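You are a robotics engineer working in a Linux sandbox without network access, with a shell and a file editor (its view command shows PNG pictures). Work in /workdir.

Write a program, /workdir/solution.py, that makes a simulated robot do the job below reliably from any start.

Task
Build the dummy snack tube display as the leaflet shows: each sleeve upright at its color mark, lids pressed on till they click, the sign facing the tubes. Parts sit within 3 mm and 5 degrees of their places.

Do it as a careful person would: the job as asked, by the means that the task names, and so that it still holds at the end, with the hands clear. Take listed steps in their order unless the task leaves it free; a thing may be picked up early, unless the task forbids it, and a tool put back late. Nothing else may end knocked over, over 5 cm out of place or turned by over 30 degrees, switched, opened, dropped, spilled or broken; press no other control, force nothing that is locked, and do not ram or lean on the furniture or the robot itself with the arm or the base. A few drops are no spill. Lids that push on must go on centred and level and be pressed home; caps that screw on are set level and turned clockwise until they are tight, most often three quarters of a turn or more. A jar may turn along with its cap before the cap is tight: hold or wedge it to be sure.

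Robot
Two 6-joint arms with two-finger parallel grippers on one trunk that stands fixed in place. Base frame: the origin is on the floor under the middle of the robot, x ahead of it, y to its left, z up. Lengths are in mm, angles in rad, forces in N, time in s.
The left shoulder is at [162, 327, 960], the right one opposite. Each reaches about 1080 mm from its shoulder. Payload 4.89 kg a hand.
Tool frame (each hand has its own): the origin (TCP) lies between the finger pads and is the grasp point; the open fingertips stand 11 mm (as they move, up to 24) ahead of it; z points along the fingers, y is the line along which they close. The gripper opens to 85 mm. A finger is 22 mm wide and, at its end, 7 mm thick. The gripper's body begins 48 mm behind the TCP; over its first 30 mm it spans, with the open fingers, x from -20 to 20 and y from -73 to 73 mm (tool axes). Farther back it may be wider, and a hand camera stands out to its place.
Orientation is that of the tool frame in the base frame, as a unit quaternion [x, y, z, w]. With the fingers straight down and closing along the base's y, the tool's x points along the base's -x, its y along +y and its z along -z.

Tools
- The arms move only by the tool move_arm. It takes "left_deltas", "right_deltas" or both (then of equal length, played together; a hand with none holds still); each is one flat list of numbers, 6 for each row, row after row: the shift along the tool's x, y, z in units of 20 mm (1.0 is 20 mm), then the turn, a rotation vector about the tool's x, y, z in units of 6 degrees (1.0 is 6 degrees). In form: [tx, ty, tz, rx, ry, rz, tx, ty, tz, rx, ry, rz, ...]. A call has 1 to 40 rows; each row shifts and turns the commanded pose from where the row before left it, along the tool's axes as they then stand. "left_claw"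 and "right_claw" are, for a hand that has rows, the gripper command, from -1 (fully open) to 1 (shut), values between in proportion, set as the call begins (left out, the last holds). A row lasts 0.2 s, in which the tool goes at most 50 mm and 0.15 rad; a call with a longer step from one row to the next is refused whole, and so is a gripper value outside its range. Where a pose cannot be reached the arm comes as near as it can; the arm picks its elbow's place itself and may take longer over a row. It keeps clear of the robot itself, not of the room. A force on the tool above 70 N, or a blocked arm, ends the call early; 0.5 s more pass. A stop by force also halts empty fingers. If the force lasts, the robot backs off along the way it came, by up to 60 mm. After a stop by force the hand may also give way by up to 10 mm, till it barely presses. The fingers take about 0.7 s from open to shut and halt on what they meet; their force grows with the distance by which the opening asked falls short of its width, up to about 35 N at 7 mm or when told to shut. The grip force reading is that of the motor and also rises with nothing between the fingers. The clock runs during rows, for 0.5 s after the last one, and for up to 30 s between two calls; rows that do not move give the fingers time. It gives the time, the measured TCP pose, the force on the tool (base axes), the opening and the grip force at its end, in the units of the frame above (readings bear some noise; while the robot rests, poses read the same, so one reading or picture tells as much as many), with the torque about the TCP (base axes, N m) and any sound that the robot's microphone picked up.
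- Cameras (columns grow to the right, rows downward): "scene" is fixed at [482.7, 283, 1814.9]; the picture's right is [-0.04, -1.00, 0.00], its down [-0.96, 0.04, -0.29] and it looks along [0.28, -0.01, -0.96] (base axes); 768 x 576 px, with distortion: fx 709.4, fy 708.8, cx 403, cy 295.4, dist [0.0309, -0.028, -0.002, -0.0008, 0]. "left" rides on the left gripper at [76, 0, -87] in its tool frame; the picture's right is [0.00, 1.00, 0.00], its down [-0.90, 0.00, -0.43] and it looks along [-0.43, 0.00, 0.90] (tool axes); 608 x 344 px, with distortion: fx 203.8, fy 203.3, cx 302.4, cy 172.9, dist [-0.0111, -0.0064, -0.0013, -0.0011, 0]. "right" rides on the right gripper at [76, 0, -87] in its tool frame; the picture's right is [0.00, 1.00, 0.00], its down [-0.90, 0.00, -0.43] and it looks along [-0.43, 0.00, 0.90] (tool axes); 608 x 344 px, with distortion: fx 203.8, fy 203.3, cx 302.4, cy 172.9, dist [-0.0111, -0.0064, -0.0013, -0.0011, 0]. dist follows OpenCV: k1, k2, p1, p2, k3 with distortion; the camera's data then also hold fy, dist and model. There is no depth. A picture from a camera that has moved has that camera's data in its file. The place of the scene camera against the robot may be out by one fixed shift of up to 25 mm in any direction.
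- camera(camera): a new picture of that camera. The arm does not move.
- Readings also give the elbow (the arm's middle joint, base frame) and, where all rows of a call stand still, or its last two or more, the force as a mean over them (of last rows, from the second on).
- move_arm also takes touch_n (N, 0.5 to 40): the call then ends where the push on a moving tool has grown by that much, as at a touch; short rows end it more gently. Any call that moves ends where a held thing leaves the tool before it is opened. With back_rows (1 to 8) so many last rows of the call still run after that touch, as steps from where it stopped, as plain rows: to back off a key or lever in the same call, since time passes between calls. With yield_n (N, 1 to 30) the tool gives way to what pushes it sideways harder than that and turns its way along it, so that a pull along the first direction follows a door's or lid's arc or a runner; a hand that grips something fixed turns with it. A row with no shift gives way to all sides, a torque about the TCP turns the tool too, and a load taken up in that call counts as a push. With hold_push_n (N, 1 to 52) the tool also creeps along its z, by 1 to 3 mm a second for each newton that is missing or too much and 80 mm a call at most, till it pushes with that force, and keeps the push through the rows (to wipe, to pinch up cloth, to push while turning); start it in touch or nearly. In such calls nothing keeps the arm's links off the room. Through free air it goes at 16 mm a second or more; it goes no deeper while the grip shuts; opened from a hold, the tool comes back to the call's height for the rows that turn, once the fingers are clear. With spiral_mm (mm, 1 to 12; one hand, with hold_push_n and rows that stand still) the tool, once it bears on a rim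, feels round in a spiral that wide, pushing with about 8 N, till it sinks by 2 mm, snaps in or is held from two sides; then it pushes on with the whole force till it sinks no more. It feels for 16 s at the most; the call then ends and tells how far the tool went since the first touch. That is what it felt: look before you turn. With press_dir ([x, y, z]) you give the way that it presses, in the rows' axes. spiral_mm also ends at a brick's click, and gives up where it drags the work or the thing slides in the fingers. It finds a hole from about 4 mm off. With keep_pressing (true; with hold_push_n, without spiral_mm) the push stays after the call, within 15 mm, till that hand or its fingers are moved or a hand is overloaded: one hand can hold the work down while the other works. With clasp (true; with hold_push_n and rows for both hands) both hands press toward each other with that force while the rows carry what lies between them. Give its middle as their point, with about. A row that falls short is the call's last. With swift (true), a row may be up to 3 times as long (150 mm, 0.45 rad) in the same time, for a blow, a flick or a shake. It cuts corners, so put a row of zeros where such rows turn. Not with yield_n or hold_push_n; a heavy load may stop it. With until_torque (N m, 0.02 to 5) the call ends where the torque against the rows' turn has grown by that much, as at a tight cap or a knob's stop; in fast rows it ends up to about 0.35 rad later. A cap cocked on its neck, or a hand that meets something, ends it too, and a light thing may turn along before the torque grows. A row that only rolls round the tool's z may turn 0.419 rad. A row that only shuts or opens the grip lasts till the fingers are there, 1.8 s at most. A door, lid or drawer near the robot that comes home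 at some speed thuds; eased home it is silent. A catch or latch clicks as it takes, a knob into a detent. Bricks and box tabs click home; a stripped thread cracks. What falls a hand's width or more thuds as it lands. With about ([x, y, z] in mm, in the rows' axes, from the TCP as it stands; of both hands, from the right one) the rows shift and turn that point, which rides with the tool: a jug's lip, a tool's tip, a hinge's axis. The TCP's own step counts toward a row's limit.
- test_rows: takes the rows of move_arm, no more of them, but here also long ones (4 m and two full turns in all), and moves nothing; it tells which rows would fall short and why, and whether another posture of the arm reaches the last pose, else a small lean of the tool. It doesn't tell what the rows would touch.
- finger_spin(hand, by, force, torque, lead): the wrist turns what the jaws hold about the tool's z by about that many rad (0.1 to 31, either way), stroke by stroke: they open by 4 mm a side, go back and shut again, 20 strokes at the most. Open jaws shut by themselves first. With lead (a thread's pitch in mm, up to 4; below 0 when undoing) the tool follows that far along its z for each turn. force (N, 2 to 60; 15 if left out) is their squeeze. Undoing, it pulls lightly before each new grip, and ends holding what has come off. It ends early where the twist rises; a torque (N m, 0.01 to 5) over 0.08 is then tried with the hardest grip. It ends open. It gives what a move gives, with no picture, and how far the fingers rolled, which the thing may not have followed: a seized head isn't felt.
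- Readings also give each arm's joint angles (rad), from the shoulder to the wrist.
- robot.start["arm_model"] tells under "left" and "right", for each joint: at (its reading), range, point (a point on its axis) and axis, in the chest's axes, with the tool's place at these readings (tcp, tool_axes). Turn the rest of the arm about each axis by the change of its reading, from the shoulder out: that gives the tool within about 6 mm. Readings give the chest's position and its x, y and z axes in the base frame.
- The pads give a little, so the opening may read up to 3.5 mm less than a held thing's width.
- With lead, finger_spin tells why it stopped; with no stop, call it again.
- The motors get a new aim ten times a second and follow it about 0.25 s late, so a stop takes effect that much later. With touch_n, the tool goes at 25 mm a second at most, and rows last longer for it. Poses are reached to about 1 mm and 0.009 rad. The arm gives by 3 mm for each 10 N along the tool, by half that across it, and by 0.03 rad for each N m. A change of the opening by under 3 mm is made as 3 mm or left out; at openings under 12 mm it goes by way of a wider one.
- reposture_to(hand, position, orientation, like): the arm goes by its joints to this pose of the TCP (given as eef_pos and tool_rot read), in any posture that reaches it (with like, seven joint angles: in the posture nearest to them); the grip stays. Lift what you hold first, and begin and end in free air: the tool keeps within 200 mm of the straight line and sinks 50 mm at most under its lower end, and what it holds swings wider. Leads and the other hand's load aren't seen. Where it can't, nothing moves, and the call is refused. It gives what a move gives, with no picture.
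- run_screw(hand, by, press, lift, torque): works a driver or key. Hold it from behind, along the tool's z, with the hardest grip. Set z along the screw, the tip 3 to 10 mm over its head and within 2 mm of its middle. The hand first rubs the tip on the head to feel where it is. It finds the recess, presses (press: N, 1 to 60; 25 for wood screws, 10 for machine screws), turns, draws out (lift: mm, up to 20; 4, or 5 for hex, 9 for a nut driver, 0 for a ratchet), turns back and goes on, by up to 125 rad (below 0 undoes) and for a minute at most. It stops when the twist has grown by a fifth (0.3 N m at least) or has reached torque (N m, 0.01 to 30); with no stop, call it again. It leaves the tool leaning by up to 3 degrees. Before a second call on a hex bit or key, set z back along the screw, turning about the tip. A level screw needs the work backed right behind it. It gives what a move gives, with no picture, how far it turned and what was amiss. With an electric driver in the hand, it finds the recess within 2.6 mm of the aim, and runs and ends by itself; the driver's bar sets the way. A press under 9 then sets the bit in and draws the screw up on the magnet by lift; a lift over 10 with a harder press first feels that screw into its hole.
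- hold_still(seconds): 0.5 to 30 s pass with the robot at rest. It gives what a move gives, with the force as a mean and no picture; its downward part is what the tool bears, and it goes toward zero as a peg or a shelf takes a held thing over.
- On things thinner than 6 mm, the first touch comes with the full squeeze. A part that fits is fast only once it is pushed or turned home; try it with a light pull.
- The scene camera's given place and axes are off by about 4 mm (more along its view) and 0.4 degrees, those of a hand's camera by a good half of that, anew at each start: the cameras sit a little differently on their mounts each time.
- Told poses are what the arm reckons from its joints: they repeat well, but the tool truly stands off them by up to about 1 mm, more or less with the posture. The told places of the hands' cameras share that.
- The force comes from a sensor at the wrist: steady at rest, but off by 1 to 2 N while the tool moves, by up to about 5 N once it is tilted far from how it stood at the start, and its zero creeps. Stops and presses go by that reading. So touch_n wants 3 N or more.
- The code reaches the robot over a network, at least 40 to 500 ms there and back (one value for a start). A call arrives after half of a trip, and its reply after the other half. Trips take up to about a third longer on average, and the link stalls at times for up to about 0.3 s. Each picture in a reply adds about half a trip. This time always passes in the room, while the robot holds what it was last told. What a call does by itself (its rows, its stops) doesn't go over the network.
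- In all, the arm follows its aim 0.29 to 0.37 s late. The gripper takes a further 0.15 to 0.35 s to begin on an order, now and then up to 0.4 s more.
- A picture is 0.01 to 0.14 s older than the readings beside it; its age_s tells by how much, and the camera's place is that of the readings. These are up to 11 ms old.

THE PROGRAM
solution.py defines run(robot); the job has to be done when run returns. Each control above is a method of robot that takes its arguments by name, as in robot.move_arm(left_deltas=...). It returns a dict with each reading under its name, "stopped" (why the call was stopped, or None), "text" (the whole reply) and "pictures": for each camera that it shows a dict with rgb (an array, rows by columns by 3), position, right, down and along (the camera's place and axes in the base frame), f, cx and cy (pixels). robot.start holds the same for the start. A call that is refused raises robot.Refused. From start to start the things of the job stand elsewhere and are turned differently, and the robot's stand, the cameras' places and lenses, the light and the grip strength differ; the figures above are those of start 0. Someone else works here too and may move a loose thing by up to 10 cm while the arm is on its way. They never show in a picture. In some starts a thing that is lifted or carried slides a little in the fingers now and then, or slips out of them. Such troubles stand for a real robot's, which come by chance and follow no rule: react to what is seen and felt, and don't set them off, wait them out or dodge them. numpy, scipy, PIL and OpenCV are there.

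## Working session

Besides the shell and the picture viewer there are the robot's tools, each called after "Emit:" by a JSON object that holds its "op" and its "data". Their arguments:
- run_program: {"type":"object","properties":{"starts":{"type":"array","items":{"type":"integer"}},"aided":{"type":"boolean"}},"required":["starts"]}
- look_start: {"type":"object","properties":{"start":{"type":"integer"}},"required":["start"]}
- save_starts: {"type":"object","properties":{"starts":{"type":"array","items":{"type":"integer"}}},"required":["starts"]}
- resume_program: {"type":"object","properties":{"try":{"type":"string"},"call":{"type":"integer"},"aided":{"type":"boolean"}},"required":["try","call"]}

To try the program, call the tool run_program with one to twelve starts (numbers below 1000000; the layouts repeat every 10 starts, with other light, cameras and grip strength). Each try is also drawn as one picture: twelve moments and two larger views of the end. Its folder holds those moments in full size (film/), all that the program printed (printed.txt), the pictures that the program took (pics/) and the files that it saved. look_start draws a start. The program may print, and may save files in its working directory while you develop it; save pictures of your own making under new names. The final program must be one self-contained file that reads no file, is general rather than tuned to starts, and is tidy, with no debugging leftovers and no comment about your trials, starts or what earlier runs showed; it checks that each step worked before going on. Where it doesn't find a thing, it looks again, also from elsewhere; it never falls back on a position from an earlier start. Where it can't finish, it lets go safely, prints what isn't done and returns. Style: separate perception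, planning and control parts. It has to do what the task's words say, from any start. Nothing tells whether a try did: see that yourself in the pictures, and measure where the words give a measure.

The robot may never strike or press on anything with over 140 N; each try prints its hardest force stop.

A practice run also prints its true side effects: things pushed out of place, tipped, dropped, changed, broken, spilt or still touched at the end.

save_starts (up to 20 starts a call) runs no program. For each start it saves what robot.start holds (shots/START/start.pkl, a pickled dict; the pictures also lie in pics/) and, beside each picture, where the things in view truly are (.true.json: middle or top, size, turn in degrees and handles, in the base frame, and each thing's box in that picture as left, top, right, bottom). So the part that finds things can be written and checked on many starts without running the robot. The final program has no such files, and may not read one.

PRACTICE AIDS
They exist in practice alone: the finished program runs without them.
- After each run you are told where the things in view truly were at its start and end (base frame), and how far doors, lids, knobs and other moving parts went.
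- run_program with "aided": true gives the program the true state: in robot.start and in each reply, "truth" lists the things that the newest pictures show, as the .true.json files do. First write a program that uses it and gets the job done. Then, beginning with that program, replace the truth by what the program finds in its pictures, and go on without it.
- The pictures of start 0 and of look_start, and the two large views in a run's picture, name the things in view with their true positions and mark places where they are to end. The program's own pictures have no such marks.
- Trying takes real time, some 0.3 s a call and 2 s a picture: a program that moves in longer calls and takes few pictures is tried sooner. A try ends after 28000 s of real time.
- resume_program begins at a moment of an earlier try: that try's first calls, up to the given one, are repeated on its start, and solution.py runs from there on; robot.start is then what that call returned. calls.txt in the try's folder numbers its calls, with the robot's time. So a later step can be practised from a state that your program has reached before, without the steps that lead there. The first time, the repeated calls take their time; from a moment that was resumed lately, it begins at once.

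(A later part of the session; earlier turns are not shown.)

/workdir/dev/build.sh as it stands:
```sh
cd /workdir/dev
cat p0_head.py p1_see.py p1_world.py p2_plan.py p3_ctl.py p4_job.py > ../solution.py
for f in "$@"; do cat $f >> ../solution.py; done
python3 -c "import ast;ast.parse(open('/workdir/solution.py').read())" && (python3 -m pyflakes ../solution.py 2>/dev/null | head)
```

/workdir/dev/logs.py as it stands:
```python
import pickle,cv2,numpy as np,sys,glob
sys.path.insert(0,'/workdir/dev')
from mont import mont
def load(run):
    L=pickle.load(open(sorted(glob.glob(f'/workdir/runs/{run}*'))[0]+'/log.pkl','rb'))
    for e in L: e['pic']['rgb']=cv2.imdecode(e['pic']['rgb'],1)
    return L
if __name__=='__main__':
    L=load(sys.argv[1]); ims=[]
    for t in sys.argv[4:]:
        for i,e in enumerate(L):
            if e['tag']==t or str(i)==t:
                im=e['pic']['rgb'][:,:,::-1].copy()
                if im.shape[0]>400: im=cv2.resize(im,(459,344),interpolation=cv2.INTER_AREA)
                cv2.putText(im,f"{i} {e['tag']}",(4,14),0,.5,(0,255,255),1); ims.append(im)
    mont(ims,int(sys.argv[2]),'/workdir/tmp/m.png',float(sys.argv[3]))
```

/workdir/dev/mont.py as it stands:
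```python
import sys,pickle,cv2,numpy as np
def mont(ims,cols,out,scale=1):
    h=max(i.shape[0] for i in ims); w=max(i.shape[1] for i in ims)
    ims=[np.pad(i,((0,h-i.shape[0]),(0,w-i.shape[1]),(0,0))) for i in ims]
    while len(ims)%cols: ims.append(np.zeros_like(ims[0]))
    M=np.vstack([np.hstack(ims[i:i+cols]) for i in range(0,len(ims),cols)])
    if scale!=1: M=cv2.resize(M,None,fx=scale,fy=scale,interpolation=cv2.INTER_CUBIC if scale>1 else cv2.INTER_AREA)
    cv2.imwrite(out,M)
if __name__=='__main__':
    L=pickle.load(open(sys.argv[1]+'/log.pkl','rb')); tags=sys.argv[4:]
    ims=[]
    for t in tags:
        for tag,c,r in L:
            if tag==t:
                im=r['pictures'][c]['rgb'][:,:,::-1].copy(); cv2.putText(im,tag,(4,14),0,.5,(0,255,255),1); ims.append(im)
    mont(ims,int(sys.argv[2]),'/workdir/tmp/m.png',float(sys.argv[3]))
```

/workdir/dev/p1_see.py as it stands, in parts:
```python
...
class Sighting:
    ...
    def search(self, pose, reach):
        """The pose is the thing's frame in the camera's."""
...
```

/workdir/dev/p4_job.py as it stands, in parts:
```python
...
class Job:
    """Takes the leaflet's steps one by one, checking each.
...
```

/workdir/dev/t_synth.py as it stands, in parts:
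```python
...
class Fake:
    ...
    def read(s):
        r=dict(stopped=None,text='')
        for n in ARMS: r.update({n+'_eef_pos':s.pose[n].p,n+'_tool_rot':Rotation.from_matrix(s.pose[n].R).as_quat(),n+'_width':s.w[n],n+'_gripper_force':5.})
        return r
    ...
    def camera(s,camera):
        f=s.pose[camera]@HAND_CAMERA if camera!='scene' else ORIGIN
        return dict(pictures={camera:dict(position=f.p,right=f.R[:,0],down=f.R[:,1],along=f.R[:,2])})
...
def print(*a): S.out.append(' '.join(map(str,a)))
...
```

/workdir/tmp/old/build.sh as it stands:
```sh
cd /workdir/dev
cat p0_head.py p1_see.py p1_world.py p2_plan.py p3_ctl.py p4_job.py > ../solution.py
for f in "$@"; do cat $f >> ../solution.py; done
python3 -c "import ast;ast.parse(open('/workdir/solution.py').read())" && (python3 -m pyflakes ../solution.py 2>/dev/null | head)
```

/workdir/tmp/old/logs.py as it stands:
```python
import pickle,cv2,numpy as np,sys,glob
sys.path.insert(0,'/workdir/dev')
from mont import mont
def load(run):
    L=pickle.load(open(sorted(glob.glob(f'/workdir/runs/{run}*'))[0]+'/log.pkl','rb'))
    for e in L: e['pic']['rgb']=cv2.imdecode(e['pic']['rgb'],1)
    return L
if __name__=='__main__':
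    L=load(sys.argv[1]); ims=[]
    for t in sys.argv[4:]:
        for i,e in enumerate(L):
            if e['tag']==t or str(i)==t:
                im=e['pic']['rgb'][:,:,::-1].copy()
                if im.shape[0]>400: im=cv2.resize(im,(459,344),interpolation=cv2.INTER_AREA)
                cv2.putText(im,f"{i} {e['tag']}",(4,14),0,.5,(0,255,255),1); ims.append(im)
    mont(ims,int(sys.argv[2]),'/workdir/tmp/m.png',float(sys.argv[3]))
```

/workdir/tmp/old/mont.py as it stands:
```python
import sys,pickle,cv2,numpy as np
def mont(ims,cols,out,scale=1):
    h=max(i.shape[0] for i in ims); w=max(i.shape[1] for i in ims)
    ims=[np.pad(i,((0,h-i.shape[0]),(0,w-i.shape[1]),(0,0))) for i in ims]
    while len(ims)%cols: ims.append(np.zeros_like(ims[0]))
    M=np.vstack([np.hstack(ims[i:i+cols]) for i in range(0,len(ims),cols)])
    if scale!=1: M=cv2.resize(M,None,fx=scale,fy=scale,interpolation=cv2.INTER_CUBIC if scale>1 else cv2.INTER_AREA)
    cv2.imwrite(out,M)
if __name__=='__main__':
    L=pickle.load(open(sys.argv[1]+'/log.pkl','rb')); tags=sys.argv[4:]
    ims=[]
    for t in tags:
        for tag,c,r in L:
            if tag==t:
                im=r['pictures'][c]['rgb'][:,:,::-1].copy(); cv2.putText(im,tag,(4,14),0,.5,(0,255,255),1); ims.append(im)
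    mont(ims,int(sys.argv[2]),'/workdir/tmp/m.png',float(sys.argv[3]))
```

```bash
cd /workdir/runs; grep -h "left the tool" */printed.txt | sed -E 's/: stopped in row.*//' | sort | uniq -c | sort -rn; grep -l "sign.*left the" */printed.txt; echo; grep -l "display is built" */printed.txt | wc -l; cd /workdir/dev; cat > x_stop.py <<'E'

_ns1 = Job.next_step
def _stop(job):
    out = _ns1(job)
    return None if out and out[0] == 'finding the sign' else out
Job.next_step = _stop
E
sh build.sh dbg.py x_stop.py
```

```text
     18 adding a weight
      9 adding a sleeve
      5 adding a core
      2 setting a weight upright
      2 setting a core upright
      2 adding a lid
      1 weight 1
      1 setting up the sign
      1 setting a lid upright
      1 lid 3
      1 core 3
      1 core 1
      1 53.2/1.1!ght hand): the held thing left the tool;['heard: crack'] then 50.8/0.0
      1 51 60.8/0.1!the held thing left the tool;  DENT
      1 51 54.4/0.1! the held thing left the tool;['heard: crack'] DENT
062_start114/printed.txt

124
```

Emit:
{"op": "run_program", "data": {"starts": [114], "aided": true}}

```text
start 114: the program ran to its end; ended at 753 s after 323 calls; force stops 0; side effects: none; picture: runs/063_start114/film.png
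truly, at the start (base frame, mm): display stand middle [848.0, 307.0, 751.0], turned -68.0 degrees; ballast weight middle [649.0, 112.0, 754.0], turned -71.0 degrees; wooden core middle [666.0, 577.0, 781.0], turned 133.0 degrees; green sleeve middle [863.0, 606.0, 783.0], turned 169.0 degrees; ballast weight middle [671.0, 280.0, 754.0], turned 72.0 degrees; wooden core middle [687.0, 427.0, 781.0], turned -167.0 degrees; pink sleeve middle [969.0, 566.0, 783.0], turned 15.0 degrees; ballast weight middle [992.0, 1.0, 754.0], turned -50.0 degrees; wooden core middle [884.0, 501.0, 781.0], turned 166.0 degrees; blue sleeve middle [694.0, 665.0, 783.0], turned -46.0 degrees; display sign middle [916.0, -116.0, 835.0], turned -150.0 degrees; tube lid middle [768.0, 102.0, 747.0], turned -73.0 degrees; tube lid middle [707.0, -15.0, 747.0], turned 174.0 degrees; tube lid middle [892.0, 9.0, 747.0], turned 164.0 degrees
truly, at the end (base frame, mm): display stand middle [848.0, 307.0, 751.0], turned -68.0 degrees; ballast weight middle [867.0, 221.0, 772.0], turned -71.0 degrees; green sleeve middle [803.0, 381.0, 810.0], turned 169.0 degrees; ballast weight middle [835.0, 301.0, 772.0], turned 72.0 degrees; pink sleeve middle [835.0, 301.0, 810.0], turned 5.0 degrees; ballast weight middle [803.0, 381.0, 772.0], turned -50.0 degrees; blue sleeve middle [867.0, 221.0, 810.0], turned -47.0 degrees; display sign middle [889.0, 324.0, 836.0], turned -68.0 degrees; tube lid middle [835.0, 301.0, 848.0], turned -73.0 degrees; tube lid middle [803.0, 381.0, 848.0], turned 174.0 degrees; tube lid middle [867.0, 221.0, 848.0], turned 157.0 degrees
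The display is built.
t=753 cpu=109 pics=122
```

```bash
cd /workdir/runs/063_start114; awk '/setting up the sign/{f=1} f' trace.txt | head -60 | cut -c1-190; grep -n "step" trace.txt | tail -3
```

```text
--- step 16 call 243: setting up the sign
 . 535.1 fetch_sign/park l n19 open=85 p[ 373.5  634.8 1099.1] e[-0.   0.4 -1.1] r[-7  5  0] F[0.4 0.9 0.2] T[-10   5   1] w85.2/0.1  
 . 541.8 inspect_sign/look_at r n29  p[ 854.4  -77.4 1013.2] e[ 0.8 -0.3 -1.6] r[ 3  4 -2] F[ 0.8 -0.5 -2.2] T[ 3 -2  1] w85.2/0.1  
 # 93 right inspect_sign/look_at cpu 71
 . 543.7 inspect_sign/look_at r n4  p[ 860.9  -67.1 1014.4] e[ 0.1 -0.3 -0.4] r[4 6 2] F[ 1.  -0.1 -1.7] T[-2  4 -2] w85.2/0.1  
 # 94 right inspect_sign/look_at cpu 71
   measure_sign True [ 917.4 -114.1  835.4] yaw -150.0 tilt 1.9 err[1.4 1.9 0.4] tilt 2
 . 557.3 fetch_sign/grip_sign r n18 open=40 p[ 858.7 -152.5  973.1] e[-0.5  0.4  0.6] r[ 0  2 -2] F[ 0.1  0.2 -0.5] T[-2  1  0] w40.0/0.1  
 # 95 right fetch_sign/grip_sign cpu 80
   measure_sign True [ 917.4 -114.2  835.4] yaw -150.0 tilt 1.9 err[1.4 1.8 0.4] tilt 2
 . 561.1 fetch_sign/grip_sign r n4 touch=6 p[ 858.4 -152.1  917.4] e[ 0.2 -0.6  0. ] r[ 0 -1 -4] F[0.  0.7 0.1] T[-9 -1  2] w40.0/0.0  
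 # 96 right fetch_sign/grip_sign cpu 81
 . 562.6 fetch_sign/grip_sign r n2  p[ 857.8 -150.9  917. ] e[-0.4  0.6 -0.4] r[ 0  0 -3] F[ 0.1  0.5 -0.2] T[-6  0  1] w40.0/0.1  
 . 564.8 fetch_sign/grip_sign r n3 open=0 p[ 857.8 -150.9  916.9] e[-0.4  0.6 -0.5] r[ 0  0 -3] F[-0.1  0.7 -0.3] T[-4  0  3] w2.7/29.0  
 # 97 right fetch_sign/grip_sign cpu 81
 . 567.5 fetch_sign/carry r n8  p[ 857.7 -151.1  970.1] e[ 0.1 -0.4  0.6] r[ 0  2 -2] F[ 0.   0.6 -1.5] T[-10   2  -2] w2.7/28.9  
 . 573.1 fetch_sign/carry r n24  p[662.6 -53.8 951.2] e[-0.1 -0.   1.3] r[0 4 1] F[ 0.4  0.1 -1.1] T[-5  7  1] w2.7/28.5  
 . 579.8 inspect_sign/look_at l n29  p[530.7   7.  972.8] e[-1.7  0.1  1.1] r[ 0  2 -1] F[-0.2  2.5  0.6] T[-18   2 -26] w85.2/0.1  
 # 98 left inspect_sign/look_at cpu 81
   measure_held None same err[0.4 1.9 0.4] tilt 0
 . 595.6 inspect_sign/look_at l n40  p[617.  158.5 934.6] e[  2.1   8.7 -36.7] r[  438   -77 -1384] F[ 1.1  0.1 -0.4] T[ 0 18 -7] w85.2/0.1  
 . 599.2 inspect_sign/look_at l n14  p[615.8 149.6 970.1] e[ 0.9 -0.2 -1.2] r[ 1  2 -2] F[ 0.9  2.5 -0.5] T[-21   4 -24] w85.2/0.1  
 # 99 left inspect_sign/look_at cpu 88
   measure_sign True [697.1   5.6 868.7] yaw -119.9 tilt 0.4 err[ 0.1  0.6 -0.3] tilt 0
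 . 606.4 fetch_sign/grip_sign l n13 open=40 p[756.4 109.1 982.8] e[-0.6  0.6  0.2] r[2 2 3] F[ 2.2  1.3 -0.4] T[-11  27 -15] w39.6/0.0  
 # 100 left fetch_sign/grip_sign cpu 92
   measure_sign True [697.2   5.6 868.5] yaw -119.9 tilt 0.4 err[ 0.2  0.6 -0.5] tilt 0
 . 610.3 fetch_sign/grip_sign l n4 touch=6 p[736.   71.9 947.6] e[-0.2 -0.2  0.4] r[3 1 2] F[ 2.   1.2 -0.2] T[ -8  24 -14] w39.6/0.1  
 # 101 left fetch_sign/grip_sign cpu 92
 . 611.7 fetch_sign/grip_sign l n2  p[736.1  72.3 946.8] e[ 0.   0.2 -0.3] r[2 1 2] F[ 2.1  1.3 -0.5] T[-12  25 -14] w39.6/0.2  
 . 613.7 fetch_sign/grip_sign l n3 open=0 p[736.1  72.3 946.8] e[ 0.   0.2 -0.3] r[2 0 0] F[ 2.6  1.2 -0.5] T[-13  27 -21] w2.7/29.0  
 # 102 left fetch_sign/grip_sign cpu 92
 . 615.8 grip_sign/release r n3 open=15 p[662.7 -53.6 950.9] e[0.  0.2 1. ] r[2 5 4] F[-0.1 -0.3 -0.9] T[ 3 -3  0] w14.8/0.2  
 . 617.8 grip_sign/release r n6  p[ 662.9  -53.6 1010.8] e[0.2 0.2 0.9] r[2 5 4] F[ 0.7 -0.2 -0.8] T[1 9 0] w14.8/0.1  
 . 623.8 fetch_sign/park r n26 open=85 p[ 372.9 -633.7 1102.4] e[-0.6  0.9  2.2] r[ 0  0 -3] F[ 0.5  0.  -0.4] T[ 1  6 -1] w84.8/0.0  
 . 627.5 fetch_sign/carry l n3  p[736.9  72.2 966.6] e[ 1.  -0.1 -0.3] r[-3  4 -5] F[ 1.9  1.7 -1. ] T[-11  21 -10] w2.7/28.5  
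 . 635.0 fetch_sign/carry l n33  p[851.2 400.6 967. ] e[ 0.7  0.  -0.5] r[ 0  5 -2] F[ 1.   2.4 -1. ] T[-14  10 -20] w2.7/29.0  
 . 643.6 measure_sign_in_hand/look_at r n39  p[ 818.6  199.5 1012.7] e[0.5 0.3 1.7] r[ 3  2 -5] F[-2.5  1.  -0.6] T[ -9 -31 -14] w84.8/0.0  
 # 103 right measure_sign_in_hand/look_at cpu 95
   register True [2.7 2.9 1.7]
   measure_held None same err[ 0.3  1.  -0.4] tilt 5
 . 659.1 measure_sign_in_hand/park r n39 open=85 p[ 373.5 -634.2 1100.9] e[-0.1  0.4  0.7] r[-3  0 -4] F[ 0.4  0.5 -0.4] T[-6  5  0] w84.8/0.0  
 # 104 left find_sign_in_hand/line_up_sign cpu 101
   measure_stand True [847.7 307.2 740.1] -67.68 err[-0.3  0.2  0.6] tilt 0
 . 660.8 find_sign_in_hand/line_up_sign l n3  p[851.5 401.2 967.1] e[0.7 0.1 0.3] r[ 1  3 -4] F[ 1.2  2.5 -1.3] T[-20   9 -24] w2.7/29.3  
 # 105 left find_sign_in_hand/line_up_sign cpu 101
   measure_stand True [847.4 307.4 740.2] -67.73 err[-0.6  0.4  0.7] tilt 0
 . 667.1 find_sign_in_hand/lower_sign l n40 touch=3 p[850.7 402.3 932.3] e[ 0.2  0.9 26.8] r[ 1  3 -3] F[1.3 2.5 0.1] T[-19  11 -24] w2.7/28.8 TOUCH 
   lower_sign -0.7
 . 668.7 insert_sign/find_sign_in_hand l n4  p[850.5 402.4 937.1] e[-0.2  0.1 -0.2] r[ 2  4 -5] F[ 0.8  2.5 -1. ] T[-17   8 -20] w2.7/28.8  
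 . 671.3 find_sign_in_hand/level_sign l n9 touch=5 p[855.5 388.6 935.3] e[-0.7 -0.2 -0.6] r[ 0 -1 -6] F[ 0.6  2.4 -1.5] T[-24   6 -17] w2.7/28.8  
 . 673.1 find_sign_in_hand/lower_sign l n8 touch=3 p[855.5 388.6 930.9] e[-0.7 -0.2  7. ] r[ 0 -1 -6] F[ 1.2  2.1 -0.1] T[-18  10 -21] w2.7/29.0 TOUCH 
   lower_sign -0.0
 . 674.7 insert_sign/find_sign_in_hand l n4  p[855.5 388.6 935.7] e[ 0.   0.  -0.2] r[ 0 -1 -6] F[ 0.7  2.5 -1.5] T[-24   6 -20] w2.7/29.4  
 # 106 left insert_sign/line_up_sign cpu 102
   true sign in slot [ 4.2 -8.9 22. ] tilt 0
   measure_stand True [847.5 307.4 740.1] -67.60 err[-0.5  0.4  0.6] tilt 0
 . 677.0 insert_sign/line_up_sign l n6  p[857.6 404.2 942.1] e[0.1 0.1 0.2] r[-3 -1 -1] F[ 1.3  2.4 -1.4] T[-20  10 -27] w2.7/28.5  
 # 107 left insert_sign/line_up_sign cpu 102
   true sign in slot [-2.3 -0.9 35. ] tilt 5
382:--- step 16 call 243: setting up the sign
500:--- step 17 call 322: None
501: . 752.9 try_step/park l n20 open=85 p[ 373.2  633.9 1099.7] e[-0.4 -0.6 -0.5] r[ 3  1 -2] F[1.4 1.  0.8]  w85.2/0.0  
```

View /workdir/runs/062_start111/film.png

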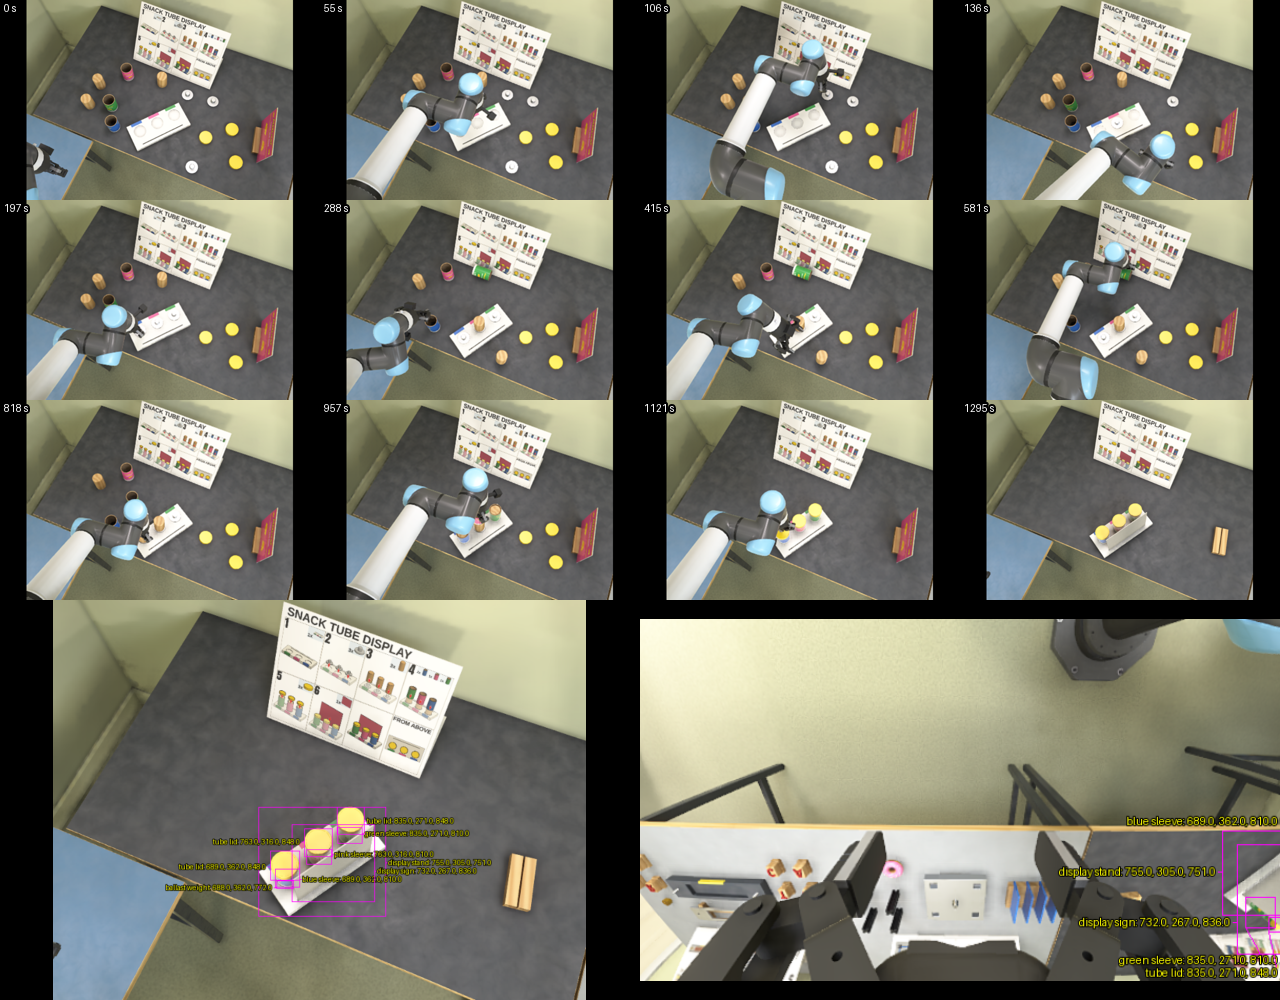

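```bash
cd /workdir/runs/062_start111; ls pics | grep png | tr '\n' ' ' | cut -c1-1800; echo; awk '$2>170 && $2<420' calls.txt | awk '{printf "%s:%s%s ", $1, $2, substr($4,1,1)}'
```

```text
000_left.png 000_right.png 000_scene.png 003_scene.png 006_left.png 008_left.png 011_left.png 013_left.png 016_left.png 018_left.png 021_left.png 023_left.png 026_left.png 032_right.png 035_right.png 039_right.png 045_left.png 047_left.png 050_left.png 053_left.png 056_left.png 061_left.png 064_left.png 066_left.png 069_left.png 072_left.png 075_left.png 079_left.png 082_left.png 084_left.png 086_left.png 090_left.png 093_left.png 095_left.png 100_left.png 102_left.png 104_left.png 107_left.png 110_left.png 113_left.png 117_left.png 120_left.png 122_left.png 124_left.png 128_left.png 136_left.png 138_left.png 140_left.png 141_left.png 144_left.png 146_left.png 148_left.png 151_left.png 153_left.png 155_left.png 158_scene.png 160_left.png 162_left.png 164_left.png 167_left.png 169_left.png 172_left.png 174_left.png 176_left.png 179_left.png 181_left.png 183_left.png 186_left.png 188_left.png 190_left.png 192_left.png 195_left.png 197_left.png 203_left.png 205_left.png 207_left.png 210_left.png 215_left.png 217_left.png 220_left.png 223_left.png 230_left.png 232_left.png 234_left.png 237_left.png 239_left.png 242_left.png 245_left.png 250_left.png 253_left.png 255_left.png 257_left.png 259_left.png 261_left.png 265_left.png 270_left.png 272_left.png 274_left.png 277_left.png 279_left.png 281_left.png 284_left.png 289_left.png 291_left.png 294_left.png 296_left.png 298_left.png 300_left.png 303_left.png 305_left.png 307_left.png 312_left.png 314_left.png 316_left.png 318_left.png 321_left.png 323_left.png 327_left.png 330_left.png 332_left.png 334_left.png 337_left.png 339_left.png 341_left.png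 343_left.png 345_left.png 349_left.png 351_left.png 353_left.png 356_left.png 359_left.png 361_left.png 363_left.png 365_left.png 369_left.png 371_left.png 373_left.png 375_left.png

65:172.1m 66:172.3c 67:174.6m 68:174.8c 69:176.6m 70:183.2m 71:183.4c 72:186.2m 73:186.4c 74:189.1m 75:189.3c 76:192.6m 77:194.5m 78:196.7m 79:196.9c 80:201.3m 81:201.5c 82:205.1m 83:205.3c 84:207.6m 85:207.8c 86:210.1m 87:215.0m 88:215.2c 89:219.1m 90:219.3c 91:223.9m 92:225.7m 93:227.8m 94:228.0c 95:233.2m 96:233.5c 97:237.0m 98:237.2c 99:239.6m 100:239.8c 101:241.8m 102:249.3m 103:249.5c 104:252.6m 105:256.4m 106:258.4m 107:260.2m 108:262.3m 109:268.2m 110:268.4c 111:271.0m 112:271.2c 113:276.1m 114:276.3c 115:276.7c 116:287.8m 117:288.0c 118:292.6m 119:292.9c 120:300.5m 121:300.7c 122:314.9m 123:315.1c 124:319.8m 125:320.0c 126:327.7m 127:327.9c 128:347.5m 129:347.8c 130:354.5m 131:354.8c 132:357.8m 133:358.0c 134:362.7m 135:362.9c 136:370.5m 137:370.7c 138:386.7m 139:386.9c 140:390.9m 141:391.1c 142:395.7m 143:395.9c 144:403.6m 145:403.8c 146:415.4m 147:415.6c 
```

```bash
cd /workdir/runs/062_start111/pics; python3 - <<'E'
import cv2,numpy as np,json
ids=[100,102,104,107,110,113,117,120,122,124,128,136,138,140,141]
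ims=[]
for i in ids:
    im=cv2.imread(f'{i:03d}_left.png'); im=cv2.resize(im,None,fx=.8,fy=.8,interpolation=cv2.INTER_AREA); cv2.putText(im,str(i),(5,20),0,.7,(0,0,255),2); ims.append(im)
    j=json.load(open(f'{i:03d}_left.json')); print(i,np.round(j['position']),np.round(j['along'],2))
cv2.imwrite('/workdir/tmp/m.png',np.vstack([np.hstack(ims[k:k+3]) for k in range(0,15,3)]))
E
```

```text
100 [749. 377. 957.] [-0.22  0.08 -0.97]
102 [1019.  375.  971.] [-0.2   0.11 -0.97]
104 [1027.  368.  915.] [-0.2   0.12 -0.97]
107 [1027.  368.  915.] [-0.2   0.12 -0.97]
110 [824. 307. 993.] [-0.2   0.12 -0.97]
113 [824. 307. 966.] [-0.2   0.12 -0.97]
117 [ 812.  313. 1001.] [-0.2   0.12 -0.97]
120 [802. 621. 957.] [-0.32  0.28 -0.9 ]
122 [802. 624. 901.] [-0.33  0.27 -0.9 ]
124 [802. 624. 902.] [-0.33  0.27 -0.9 ]
128 [767. 341. 980.] [-0.33  0.28 -0.9 ]
136 [599. 352. 986.] [ 0.74 -0.13 -0.66]
138 [635. 432. 986.] [ 0.58 -0.48 -0.66]
140 [ 746.  202. 1017.] [ 0.1   0.59 -0.8 ]
141 [ 746.  202. 1017.] [ 0.1   0.59 -0.8 ]
```

View /workdir/tmp/m.png

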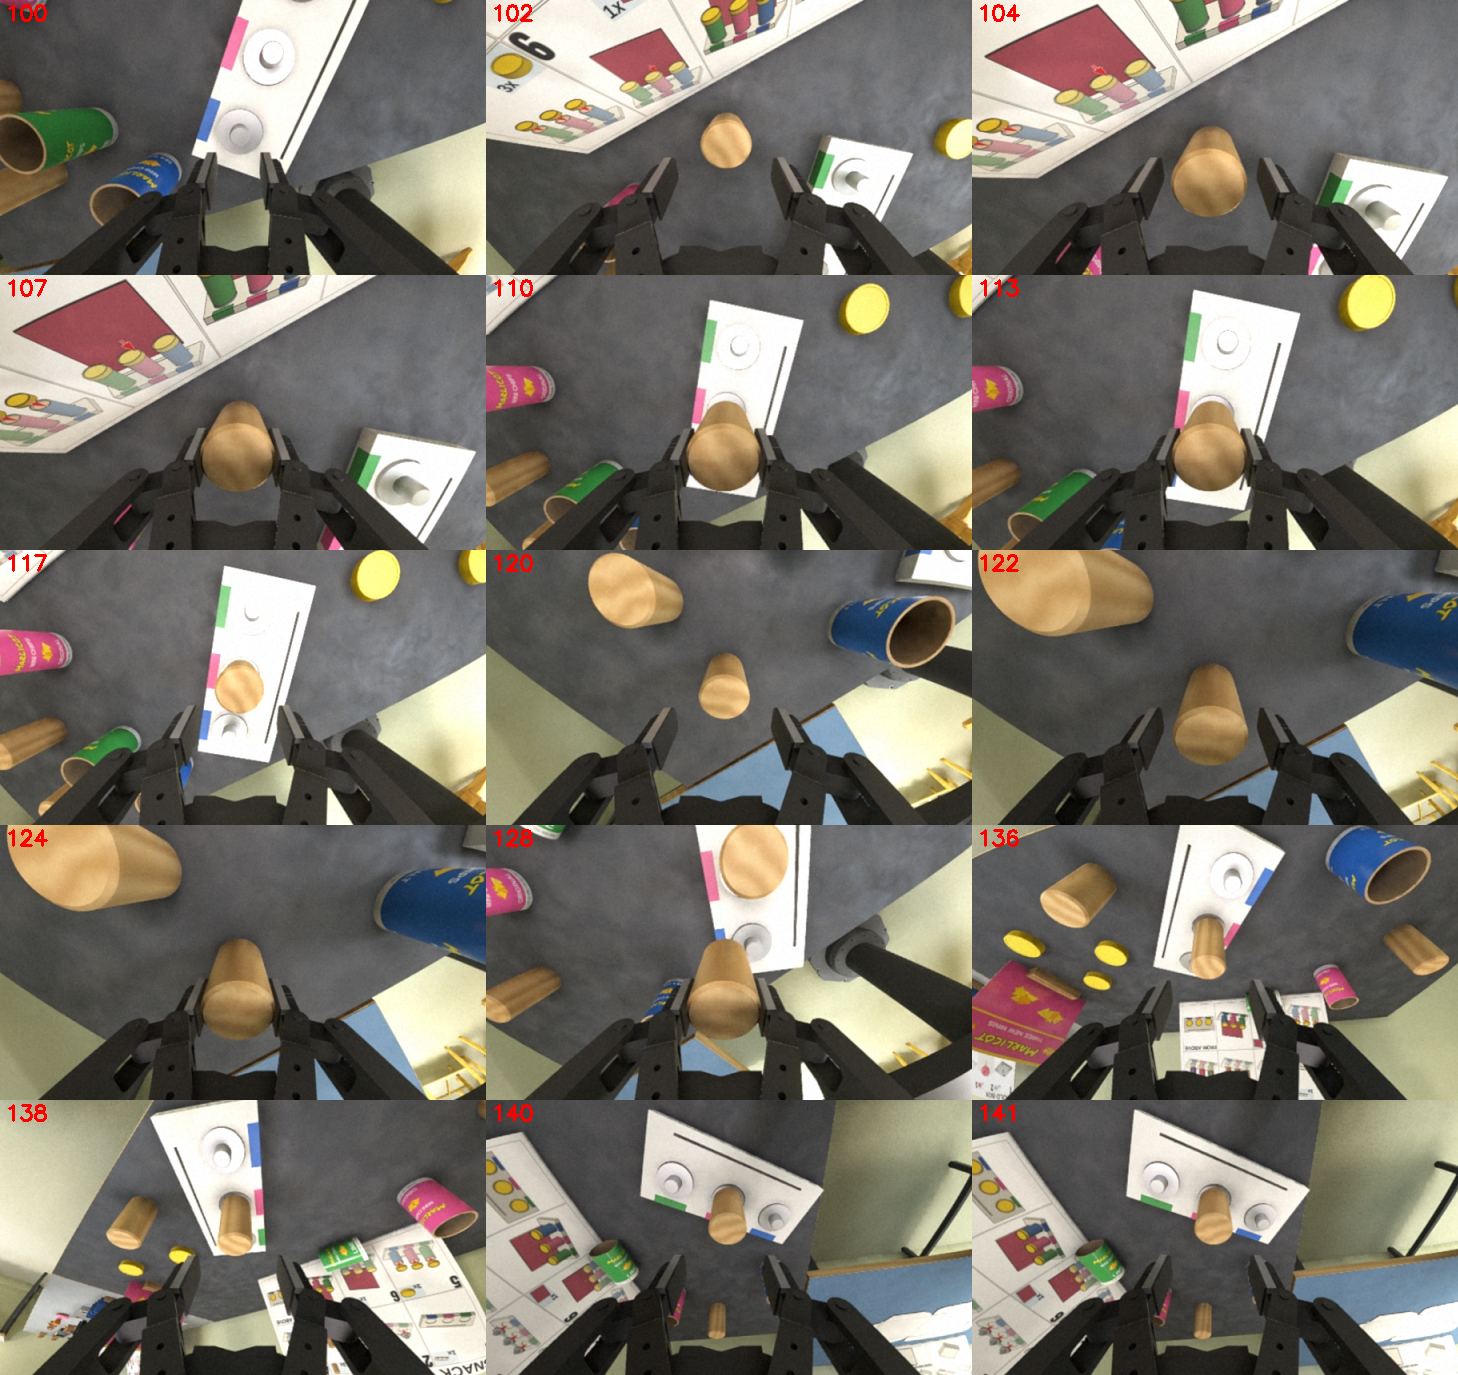

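```bash
cd /workdir/runs/062_start111; cat pics/117_left.json | head -c 600; echo; python3 - <<'E'
import glob,re
cams=[l.split() for l in open('calls.txt') if 'camera' in l]
pics=sorted(p for p in glob.glob('pics/*.png') if not p.startswith('pics/000'))
for c,p in zip(cams,pics):
    if 105<int(p[5:8])<130: print(c,p)
E
sed -n 100,125p calls.txt | tr '\n' ';'
cat > /workdir/solution.py <<'E'
import numpy as np
def run(robot):
    s = robot.start
    print({k: s[k] for k in ('time_s','left_eef_pos','left_tool_rot','left_contact_force','left_width','left_joint angles') if k in s})
    r = robot.camera(camera='scene')
    for t in r.get('truth', []):
        if 'sleeve' in t['name'] or 'stand' in t['name'] or 'core' in t['name']: print(t['name'], t['centre'], t.get('yaw'), t.get('tilt'))
E
```

```text
{"position": [811.7, 313.2, 1000.6], "right": [-0.5006, -0.8657, -0.0003], "down": [-0.8417, 0.4867, 0.2337], "along": [-0.2021, 0.1172, -0.9723], "f": 203.8, "cx": 302.4, "cy": 172.9, "fy": 203.3, "dist": [-0.0111, -0.0064, -0.0013, -0.0011, 0], "model": "radial", "age_s": 0.018}
['85', '207.8', 's', 'camera'] pics/107_left.png
['88', '215.2', 's', 'camera'] pics/110_left.png
['90', '219.3', 's', 'camera'] pics/113_left.png
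['94', '228.0', 's', 'camera'] pics/117_left.png
['96', '233.5', 's', 'camera'] pics/120_left.png
['98', '237.2', 's', 'camera'] pics/122_left.png
['100', '239.8', 's', 'camera'] pics/124_left.png
['103', '249.5', 's', 'camera'] pics/128_left.png
100 239.8 s camera;101 241.8 s move_arm;102 249.3 s move_arm;103 249.5 s camera;104 252.6 s move_arm;105 256.4 s move_arm;106 258.4 s move_arm;107 260.2 s move_arm;108 262.3 s move_arm;109 268.2 s move_arm;110 268.4 s camera;111 271.0 s move_arm;112 271.2 s camera;113 276.1 s move_arm;114 276.3 s camera;115 276.7 s camera;116 287.8 s move_arm;117 288.0 s camera;118 292.6 s move_arm;119 292.9 s camera;120 300.5 s move_arm;121 300.7 s camera;122 314.9 s move_arm;123 315.1 s camera;124 319.8 s move_arm;125 320.0 s camera;
```

Emit:
{"op": "resume_program", "data": {"try": "062_start111", "call": 95, "aided": true}}

```text
start 111: the program ran to its end; ended at 234 s after 1 calls; force stops 0; side effects: none; picture: runs/064_start111/film.png
truly, at the start (base frame, mm): display stand middle [766.0, 323.0, 751.0], turned 139.0 degrees; ballast weight middle [652.0, 117.0, 754.0], turned -93.0 degrees; wooden core middle [744.0, 671.0, 781.0], turned 74.0 degrees; green sleeve middle [775.0, 570.0, 783.0], turned 13.0 degrees; ballast weight middle [967.0, 257.0, 754.0], turned 4.0 degrees; wooden core middle [856.0, 672.0, 781.0], turned 107.0 degrees; pink sleeve middle [954.0, 567.0, 783.0], turned 56.0 degrees; ballast weight middle [981.0, 132.0, 754.0], turned 146.0 degrees; wooden core middle [981.0, 396.0, 781.0], turned 44.0 degrees; blue sleeve middle [690.0, 515.0, 783.0], turned 151.0 degrees; display sign middle [877.0, -129.0, 835.0], turned -172.0 degrees; tube lid middle [745.0, -54.0, 747.0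], turned 19.0 degrees; tube lid middle [800.0, 105.0, 747.0], turned -21.0 degrees; tube lid middle [882.0, 6.0, 747.0], turned -92.0 degrees
truly, at the end (base frame, mm): display stand middle [766.0, 323.0, 751.0], turned 139.0 degrees; ballast weight middle [841.0, 278.0, 772.0], turned -93.0 degrees; wooden core middle [744.0, 671.0, 781.0], turned 74.0 degrees; green sleeve middle [826.0, 512.0, 783.0], turned 10.0 degrees; ballast weight middle [776.0, 334.0, 772.0], turned 4.0 degrees; wooden core middle [856.0, 672.0, 781.0], turned 107.0 degrees; pink sleeve middle [954.0, 567.0, 783.0], turned 56.0 degrees; ballast weight middle [710.0, 391.0, 772.0], turned 146.0 degrees; wooden core middle [776.0, 334.0, 808.0], turned 44.0 degrees; blue sleeve middle [690.0, 515.0, 783.0], turned 151.0 degrees; display sign middle [877.0, -129.0, 835.0], turned -172.0 degrees; tube lid middle [745.0, -54.0, 747.0], turned 19.0 degrees; tube lid middle [800.0, 105.0, 747.0], turned -21.0 degrees; tube lid middle [882.0, 6.0, 747.0], turned -92.0 degrees
{'time_s': 233.2, 'left_eef_pos': [744.2, 670.5, 868.7], 'left_tool_rot': [0.94, -0.342, 0.003, -0.001], 'left_contact_force': [-0.1, 0.7, -0.7], 'left_width': 72.4, 'left_joint angles': [-0.538, 0.679, 0.0, 1.37, 2.054, 1.567, 1.908]}
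display stand [766.0, 323.0, 751.0] 139.0 0
wooden core [744.0, 671.0, 781.0] 74.0 0
green sleeve [826.0, 512.0, 783.0] 10.0 0
wooden core [856.0, 672.0, 781.0] 107.0 0
pink sleeve [954.0, 567.0, 783.0] 56.0 0
wooden core [776.0, 334.0, 808.0] 44.0 0
blue sleeve [690.0, 515.0, 783.0] 151.0 0
```

```bash
cd /workdir/dev; cat lib.py; cat > t_moved.py <<'E'
import pickle,glob,os,numpy as np,sys
out=[]
for d in sorted(glob.glob('/workdir/runs/*')):
    if not os.path.exists(d+'/log.pkl') or not os.path.exists(d+'/trace.txt'): continue
    src=open(d+'/solution.py').read()
    if 'FAULT' in src or '_only' in src or 'RESUME = (' in src or 'x_push' in src or int(os.path.basename(d)[:3])<26: continue
    try: L=pickle.load(open(d+'/log.pkl','rb'))
    except Exception as e: continue
    last={}; 
    for i,e in enumerate(L):
        T=[t for t in e['truth'] if any(k in t['name'] for k in('sleeve','core','weight','lid','rest','stand'))]
        for t in T:
            c=np.array(t['centre']); n=t['name']
            known=last.setdefault(n,[])
            m=[k for k in known if np.linalg.norm(k[0]-c)<8]
            if m: m[0][1]=i; continue
            if i>12 and t.get('tilt',0)<3 and c[2]<785 and abs(c[2]-{'e':783,'t':754,'d':747}.get(n[-1],0))<3.5 or (i>12 and n[-4:] in('rest','tand')):
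                old=[k for k in known if np.linalg.norm(k[0]-c)<110 and abs(k[0][2]-c[2])<2 and not any(np.linalg.norm(k[0]-np.array(u['centre']))<8 for u in T)]
                if old:
                    k=max(old,key=lambda k:k[1]); 
                    print(os.path.basename(d),n,k[0][:2],'->',c[:2],'seen',k[1],L[k[1]]['tag'],'|',i,e['tag'],flush=True); out.append((d,n,k[0],c,k[1],i))
            known.append([c,i])
pickle.dump(out,open('../tmp/moved.pkl','wb'))
E
timeout 500 python3 t_moved.py
```

```text
import sys,pickle,json,glob
sys.path.insert(0,'/workdir/dev')
from logs import load
from mont import mont
for _f in ('p0_head','p1_see','p1_world','p2_plan'):
    exec(compile(open(f'/workdir/dev/{_f}.py').read(),_f,'exec'),globals())
np.set_printoptions(precision=2,suppress=True,linewidth=200)
def small(v): return Frame(np.array(v[:3],float),turn(v[3:6]))
def tcp(r,name): return Frame(np.array(r[name+'_eef_pos'],float),Rotation.from_quat(r[name+'_tool_rot']).as_matrix())
def mkview(e,corr=Frame(np.zeros(3))):
    v=View(e['pic'],corr if isinstance(corr,Calibration) else Calibration(0.,corr))
    if e['cam']!='scene':
        b=hand_balls(e['readings'][e['cam']+'_width']); b[:,:3]=tcp(e['readings'],e['cam']).to_world(b[:,:3]); v.mask_robot(b)
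    return v
def truth_things(T):
    out=[]
    for t in T:
        n=t['name']; c=t['centre']; y=math.radians(t['yaw']); z=t['foot_top_z'][0]
        if n=='display stand': out.append(Thing('stand',standing(c[0],c[1],740,y)))
        elif n=='display sign': out.append(Thing('sign',standing(c[0],c[1],z,y)))
        elif n=='sign rest': out.append(Thing('rest',standing(c[0],c[1],z,y-np.pi/2)))
        elif n in('tube lid','wooden core','ballast weight') or 'sleeve' in n:
            k=n.split()[-1]; th=Thing(k,standing(c[0],c[1],z),1.0,True,np.array([50.*(n.split()[0]==q) for q in COLORS])); th.tilt=t['tilt']; out.append(th)
    return out
def draw(s,pose,glow=0,k=3,im=None):
    if im is None: im=cv2.resize(np.clip(s.view.rgb[:,:,::-1],0,255).astype(np.uint8),None,fx=k,fy=k,interpolation=cv2.INTER_CUBIC)
    e=s.errors(pose,glow)
    for p,t,er in zip(s.view.lens(pose.to_world(s.points)),s.trust,e):
        c=(0,255,0) if abs(er)<.8 and t>.3 else (0,0,255)
        cv2.circle(im,tuple(np.rint((p+.5)*k-.5).astype(int)),1,c,-1)
    return im
MOUNT=Frame(np.array([75.68,0,-87.]),Rotation.from_euler('xyz',[-.4453,0,np.pi/2]).as_matrix())
def ktcp(e): return camera_frame(e['pic'])@MOUNT.inverse()
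def restore(e):
    memo={}
    def go(o):
        if isinstance(o,list): return [go(v) for v in o]
        if isinstance(o,dict) and '_type' in o:
            if o['_id'] in memo: return memo[o['_id']]
            c=globals()[o['_type']]; x=object.__new__(c); memo[o['_id']]=x
            for k,v in o.items():
                if k[0]!='_': object.__setattr__(x,k,go(v))
            return x
        if isinstance(o,dict): return {k:go(v) for k,v in o.items()}
        return o
    w=go(pickle.loads(e['world']))
    for k,v in vars(World()).items():
        if not hasattr(w,k): setattr(w,k,v)
    return w
_st=pickle.load(open('/workdir/shots/0/start.pkl','rb')); ARMS={n:Arm(n,_st) for n in('left','right')}
def wview(e,w=None):
    w=w or restore(e); v=View(e['pic'],w.cameras[e['cam']]); r=e['readings']
    v.mask_robot(np.vstack([ktcp(e).carry(hand_balls(r[n+'_width'])) if n==e['cam'] else ARMS[n].body(tcp(r,n),r[n+'_width']) for n in ARMS]))
    return w,v
def tsign(e):
    t=[t for t in e['truth'] if t['name']=='display sign']
    return t and t[0]
def base(v,k=2,mask=True):
    im=np.clip(v.rgb[:,:,::-1],0,255).astype(np.uint8).copy()
    if mask: im[np.isfinite(v.robot_depth),0]=200
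    return cv2.resize(im,None,fx=k,fy=k,interpolation=cv2.INTER_CUBIC)
def show(v,thing,depth=None,k=2,im=None,reach=1.5):
    s=Sighting(v,thing.kind,v.robot_depth if depth is None else depth); pose=v.frame.inverse()@thing.frame; s.search(pose,reach)
    return draw(s,pose,0,k,base(v,k) if im is None else im)
def step_state(run,k):
    S=pickle.load(open(sorted(glob.glob(f'/workdir/runs/{run}*'))[0]+'/steps.pkl','rb')); memo={}
    def go(o):
        if isinstance(o,list): return [go(v) for v in o]
        if isinstance(o,dict) and '_type' in o:
            if o['_id'] in memo: return memo[o['_id']]
            x=memo[o['_id']]=object.__new__(globals()[o['_type']])
            for k,v in o.items():
                if k[0]!='_': object.__setattr__(x,k,go(v))
            return x
        return {k:go(v) for k,v in o.items()} if isinstance(o,dict) else o
    return go(pickle.loads(S[k][2]))
def step_planner(s,name,attempt=0):
    w=s['world']; o=[n for n in ARMS if n!=name][0]; r=s['readings']
    return Planner(ARMS[name],w,w.things()+[Body(ARMS[o].body(tcp(r,o),r[o+'_width']))]+[w.held]*(w.holder==o),attempt)
026_start40 blue sleeve [668. 620.] -> [646. 559.] seen 57 try_step/add_part | 58 add_part/take
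026_start44 wooden core [687. 427.] -> [655. 336.] seen 74 try_step/add_part | 75 add_part/take
026_start49 ballast weight [762. 106.] -> [711. 120.] seen 32 add_part/take | 70 examine/look_at
032_start46 ballast weight [668. 287.] -> [696. 258.] seen 18 add_part/take | 31 examine/look_at
032_start47 pink sleeve [ 938. -234.] -> [1008. -285.] seen 47 try_step/add_part | 48 add_part/take
041_start61 tube lid [745. -54.] -> [820. -49.] seen 81 add_part/take | 82 add_part/take
041_start64 wooden core [666. 577.] -> [686. 506.] seen 42 try_step/add_part | 43 add_part/take
041_start67 ballast weight [ 709. -306.] -> [ 722. -330.] seen 16 add_part/take | 17 examine/look_at
041_start67 ballast weight [ 751. -673.] -> [ 758. -665.] seen 30 add_part/take | 31 examine/look_at
041_start67 ballast weight [ 758. -665.] -> [ 775. -649.] seen 36 add_part/take | 37 examine/look_at
041_start67 wooden core [ 608. -425.] -> [ 673. -405.] seen 60 add_part/take | 62 examine/look_at
041_start67 wooden core [ 673. -405.] -> [ 675. -377.] seen 67 add_part/take | 69 examine/look_at
042_start65 tube lid [700. -27.] -> [660. -69.] seen 84 add_part/take | 85 examine/look_at
054_start240 ballast weight [704. 100.] -> [753.  57.] seen 25 add_part/take | 26 add_part/take
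054_start242 wooden core [669. 181.] -> [679. 194.] seen 80 add_part/take | 82 examine/look_at
054_start242 wooden core [679. 194.] -> [681. 169.] seen 87 add_part/take | 89 examine/look_at
054_start242 wooden core [710. 445.] -> [681. 418.] seen 45 add_part/take | 124 examine/look_at
054_start242 wooden core [821. 131.] -> [858. 122.] seen 129 add_part/take | 130 insert/line_up
054_start242 wooden core [858. 122.] -> [866. 122.] seen 136 add_part/take | 137 insert/line_up
054_start247 wooden core [ 789. -208.] -> [ 751. -281.] seen 38 try_step/add_part | 39 add_part/take
055_start250 display stand [809. 293.] -> [820. 292.] seen 49 try_step/add_part | 50 add_part/take
055_start251 display stand [766. 323.] -> [776. 335.] seen 97 press_lid/feel | 98 inspect_sign/look_at
055_start252 display stand [820. 306.] -> [830. 303.] seen 98 press_lid/feel | 99 inspect_sign/look_at
055_start257 display stand [ 849. -453.] -> [ 868. -459.] seen 18 try_step/add_part | 19 add_part/take
055_start257 ballast weight [ 709. -306.] -> [ 699. -328.] seen 15 add_part/take | 23 views_of_stand/look_at
055_start257 wooden core [1079. -256.] -> [1144. -268.] seen 49 try_step/add_part | 50 add_part/take
056_start252 display stand [820. 306.] -> [830. 303.] seen 98 press_lid/feel | 99 inspect_sign/look_at
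056_start253 ballast weight [756. 173.] -> [762. 223.] seen 25 add_part/take | 26 add_part/take
056_start253 wooden core [986. 665.] -> [931. 629.] seen 51 add_part/take | 52 views_of_stand/look_at
056_start253 display stand [851. 446.] -> [865. 444.] seen 115 press_lid/feel | 116 inspect_sign/look_at
056_start254 ballast weight [649. 112.] -> [655.  61.] seen 19 add_part/take | 20 add_part/take
056_start258 green sleeve [ 900. -195.] -> [ 963. -198.] seen 42 try_step/add_part | 43 add_part/take
056_start258 display stand [ 752. -418.] -> [ 757. -425.] seen 73 try_step/add_part | 74 add_part/take
056_start258 display stand [ 757. -425.] -> [ 767. -432.] seen 107 press_lid/feel | 108 inspect_sign/look_at
057_start242 ballast weight [956. 230.] -> [963. 318.] seen 13 add_part/take | 14 add_part/take
057_start261 ballast weight [652. 117.] -> [714. 101.] seen 20 add_part/take | 21 add_part/take
057_start262 wooden core [710. 445.] -> [637. 450.] seen 48 try_step/add_part | 49 add_part/take
057_start263 wooden core [973. 265.] -> [965. 361.] seen 31 try_step/add_part | 32 add_part/take
057_start265 ballast weight [968. 114.] -> [998. 196.] seen 20 add_part/take | 21 add_part/take
057_start269 wooden core [893. 515.] -> [890. 494.] seen 34 add_part/take | 35 views_of_stand/look_at
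```

```bash
cd /workdir/dev; cat > t_moved2.py <<'E'
import pickle,numpy as np,re,os
np.set_printoptions(precision=0,suppress=True)
for d,n,a,b,i,j in pickle.load(open('../tmp/moved.pkl','rb')):
    if j-i>1 or 'stand' in n: continue
    L=pickle.load(open(d+'/log.pkl','rb'))
    if 'take' not in L[j]['tag']: continue
    T=open(d+'/trace.txt').read().split('\n'); k=[x for x,l in enumerate(T) if l.startswith(f' # {j} ')][0]
    tgt=[l for l in T[:k] if l.startswith('==')][-1]; c=np.array(re.search(r'\[(.*?)\]',tgt).group(1).split(),float)
    cam=L[j]['cam']; p0,p1=[np.array(L[x]['readings'][cam+'_eef_pos']) for x in(i,j)]
    print(os.path.basename(d),n,'TARGET' if np.linalg.norm(c[:2]-a[:2])<15 else 'other d=%.0f'%np.linalg.norm(c[:2]-a[:2]),'tcp',p0,p1,[l[:60] for l in T[k:k+4] if l.startswith('!!')])
E
python3 t_moved2.py
```

```text
026_start40 blue sleeve TARGET tcp [793. 380. 903.] [668. 620. 871.] ['!! adding a sleeve: the sleeve is not where it was']
026_start44 wooden core TARGET tcp [835. 301. 900.] [687. 429. 868.] ['!! adding a core: the core is not where it was']
032_start47 pink sleeve TARGET tcp [ 842. -404.  888.] [ 939. -234.  872.] ['!! adding a sleeve: the sleeve is not where it was']
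041_start61 tube lid TARGET tcp [744. -55. 869.] [744. -55. 762.] ['!! adding a lid: the lid is no longer there']
041_start64 wooden core TARGET tcp [802. 380. 901.] [665. 578. 870.] ['!! adding a core: the core is not where it was']
054_start240 ballast weight TARGET tcp [703.  99. 867.] [703. 100. 776.] ['!! adding a weight: the weight is no longer there']
054_start247 wooden core TARGET tcp [ 848. -366.  855.] [ 789. -206.  868.] ['!! adding a core: the core is not where it was']
055_start257 wooden core TARGET tcp [ 855. -454.  900.] [1038. -270.  869.] ['!! adding a core: the core is not where it was']
056_start253 ballast weight TARGET tcp [755. 173. 869.] [756. 173. 776.] ['!! adding a weight: the weight is no longer there']
056_start254 ballast weight TARGET tcp [648. 114. 867.] [648. 112. 775.] ['!! adding a weight: the weight is no longer there']
056_start258 green sleeve other d=95 tcp [ 809. -334.  900.] [ 825. -138.  869.] []
057_start242 ballast weight TARGET tcp [952. 250. 868.] [956. 232. 778.] ['!! adding a weight: the weight is no longer there']
057_start261 ballast weight TARGET tcp [651. 116. 868.] [651. 117. 776.] ['!! adding a weight: the weight is no longer there']
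057_start262 wooden core TARGET tcp [806. 393. 854.] [708. 445. 868.] ['!! adding a core: the core is not where it was']
057_start263 wooden core other d=114 tcp [838. 446. 854.] [911. 170. 870.] []
057_start265 ballast weight TARGET tcp [949. 124. 868.] [966. 115. 777.] ['!! adding a weight: the weight is no longer there']
```

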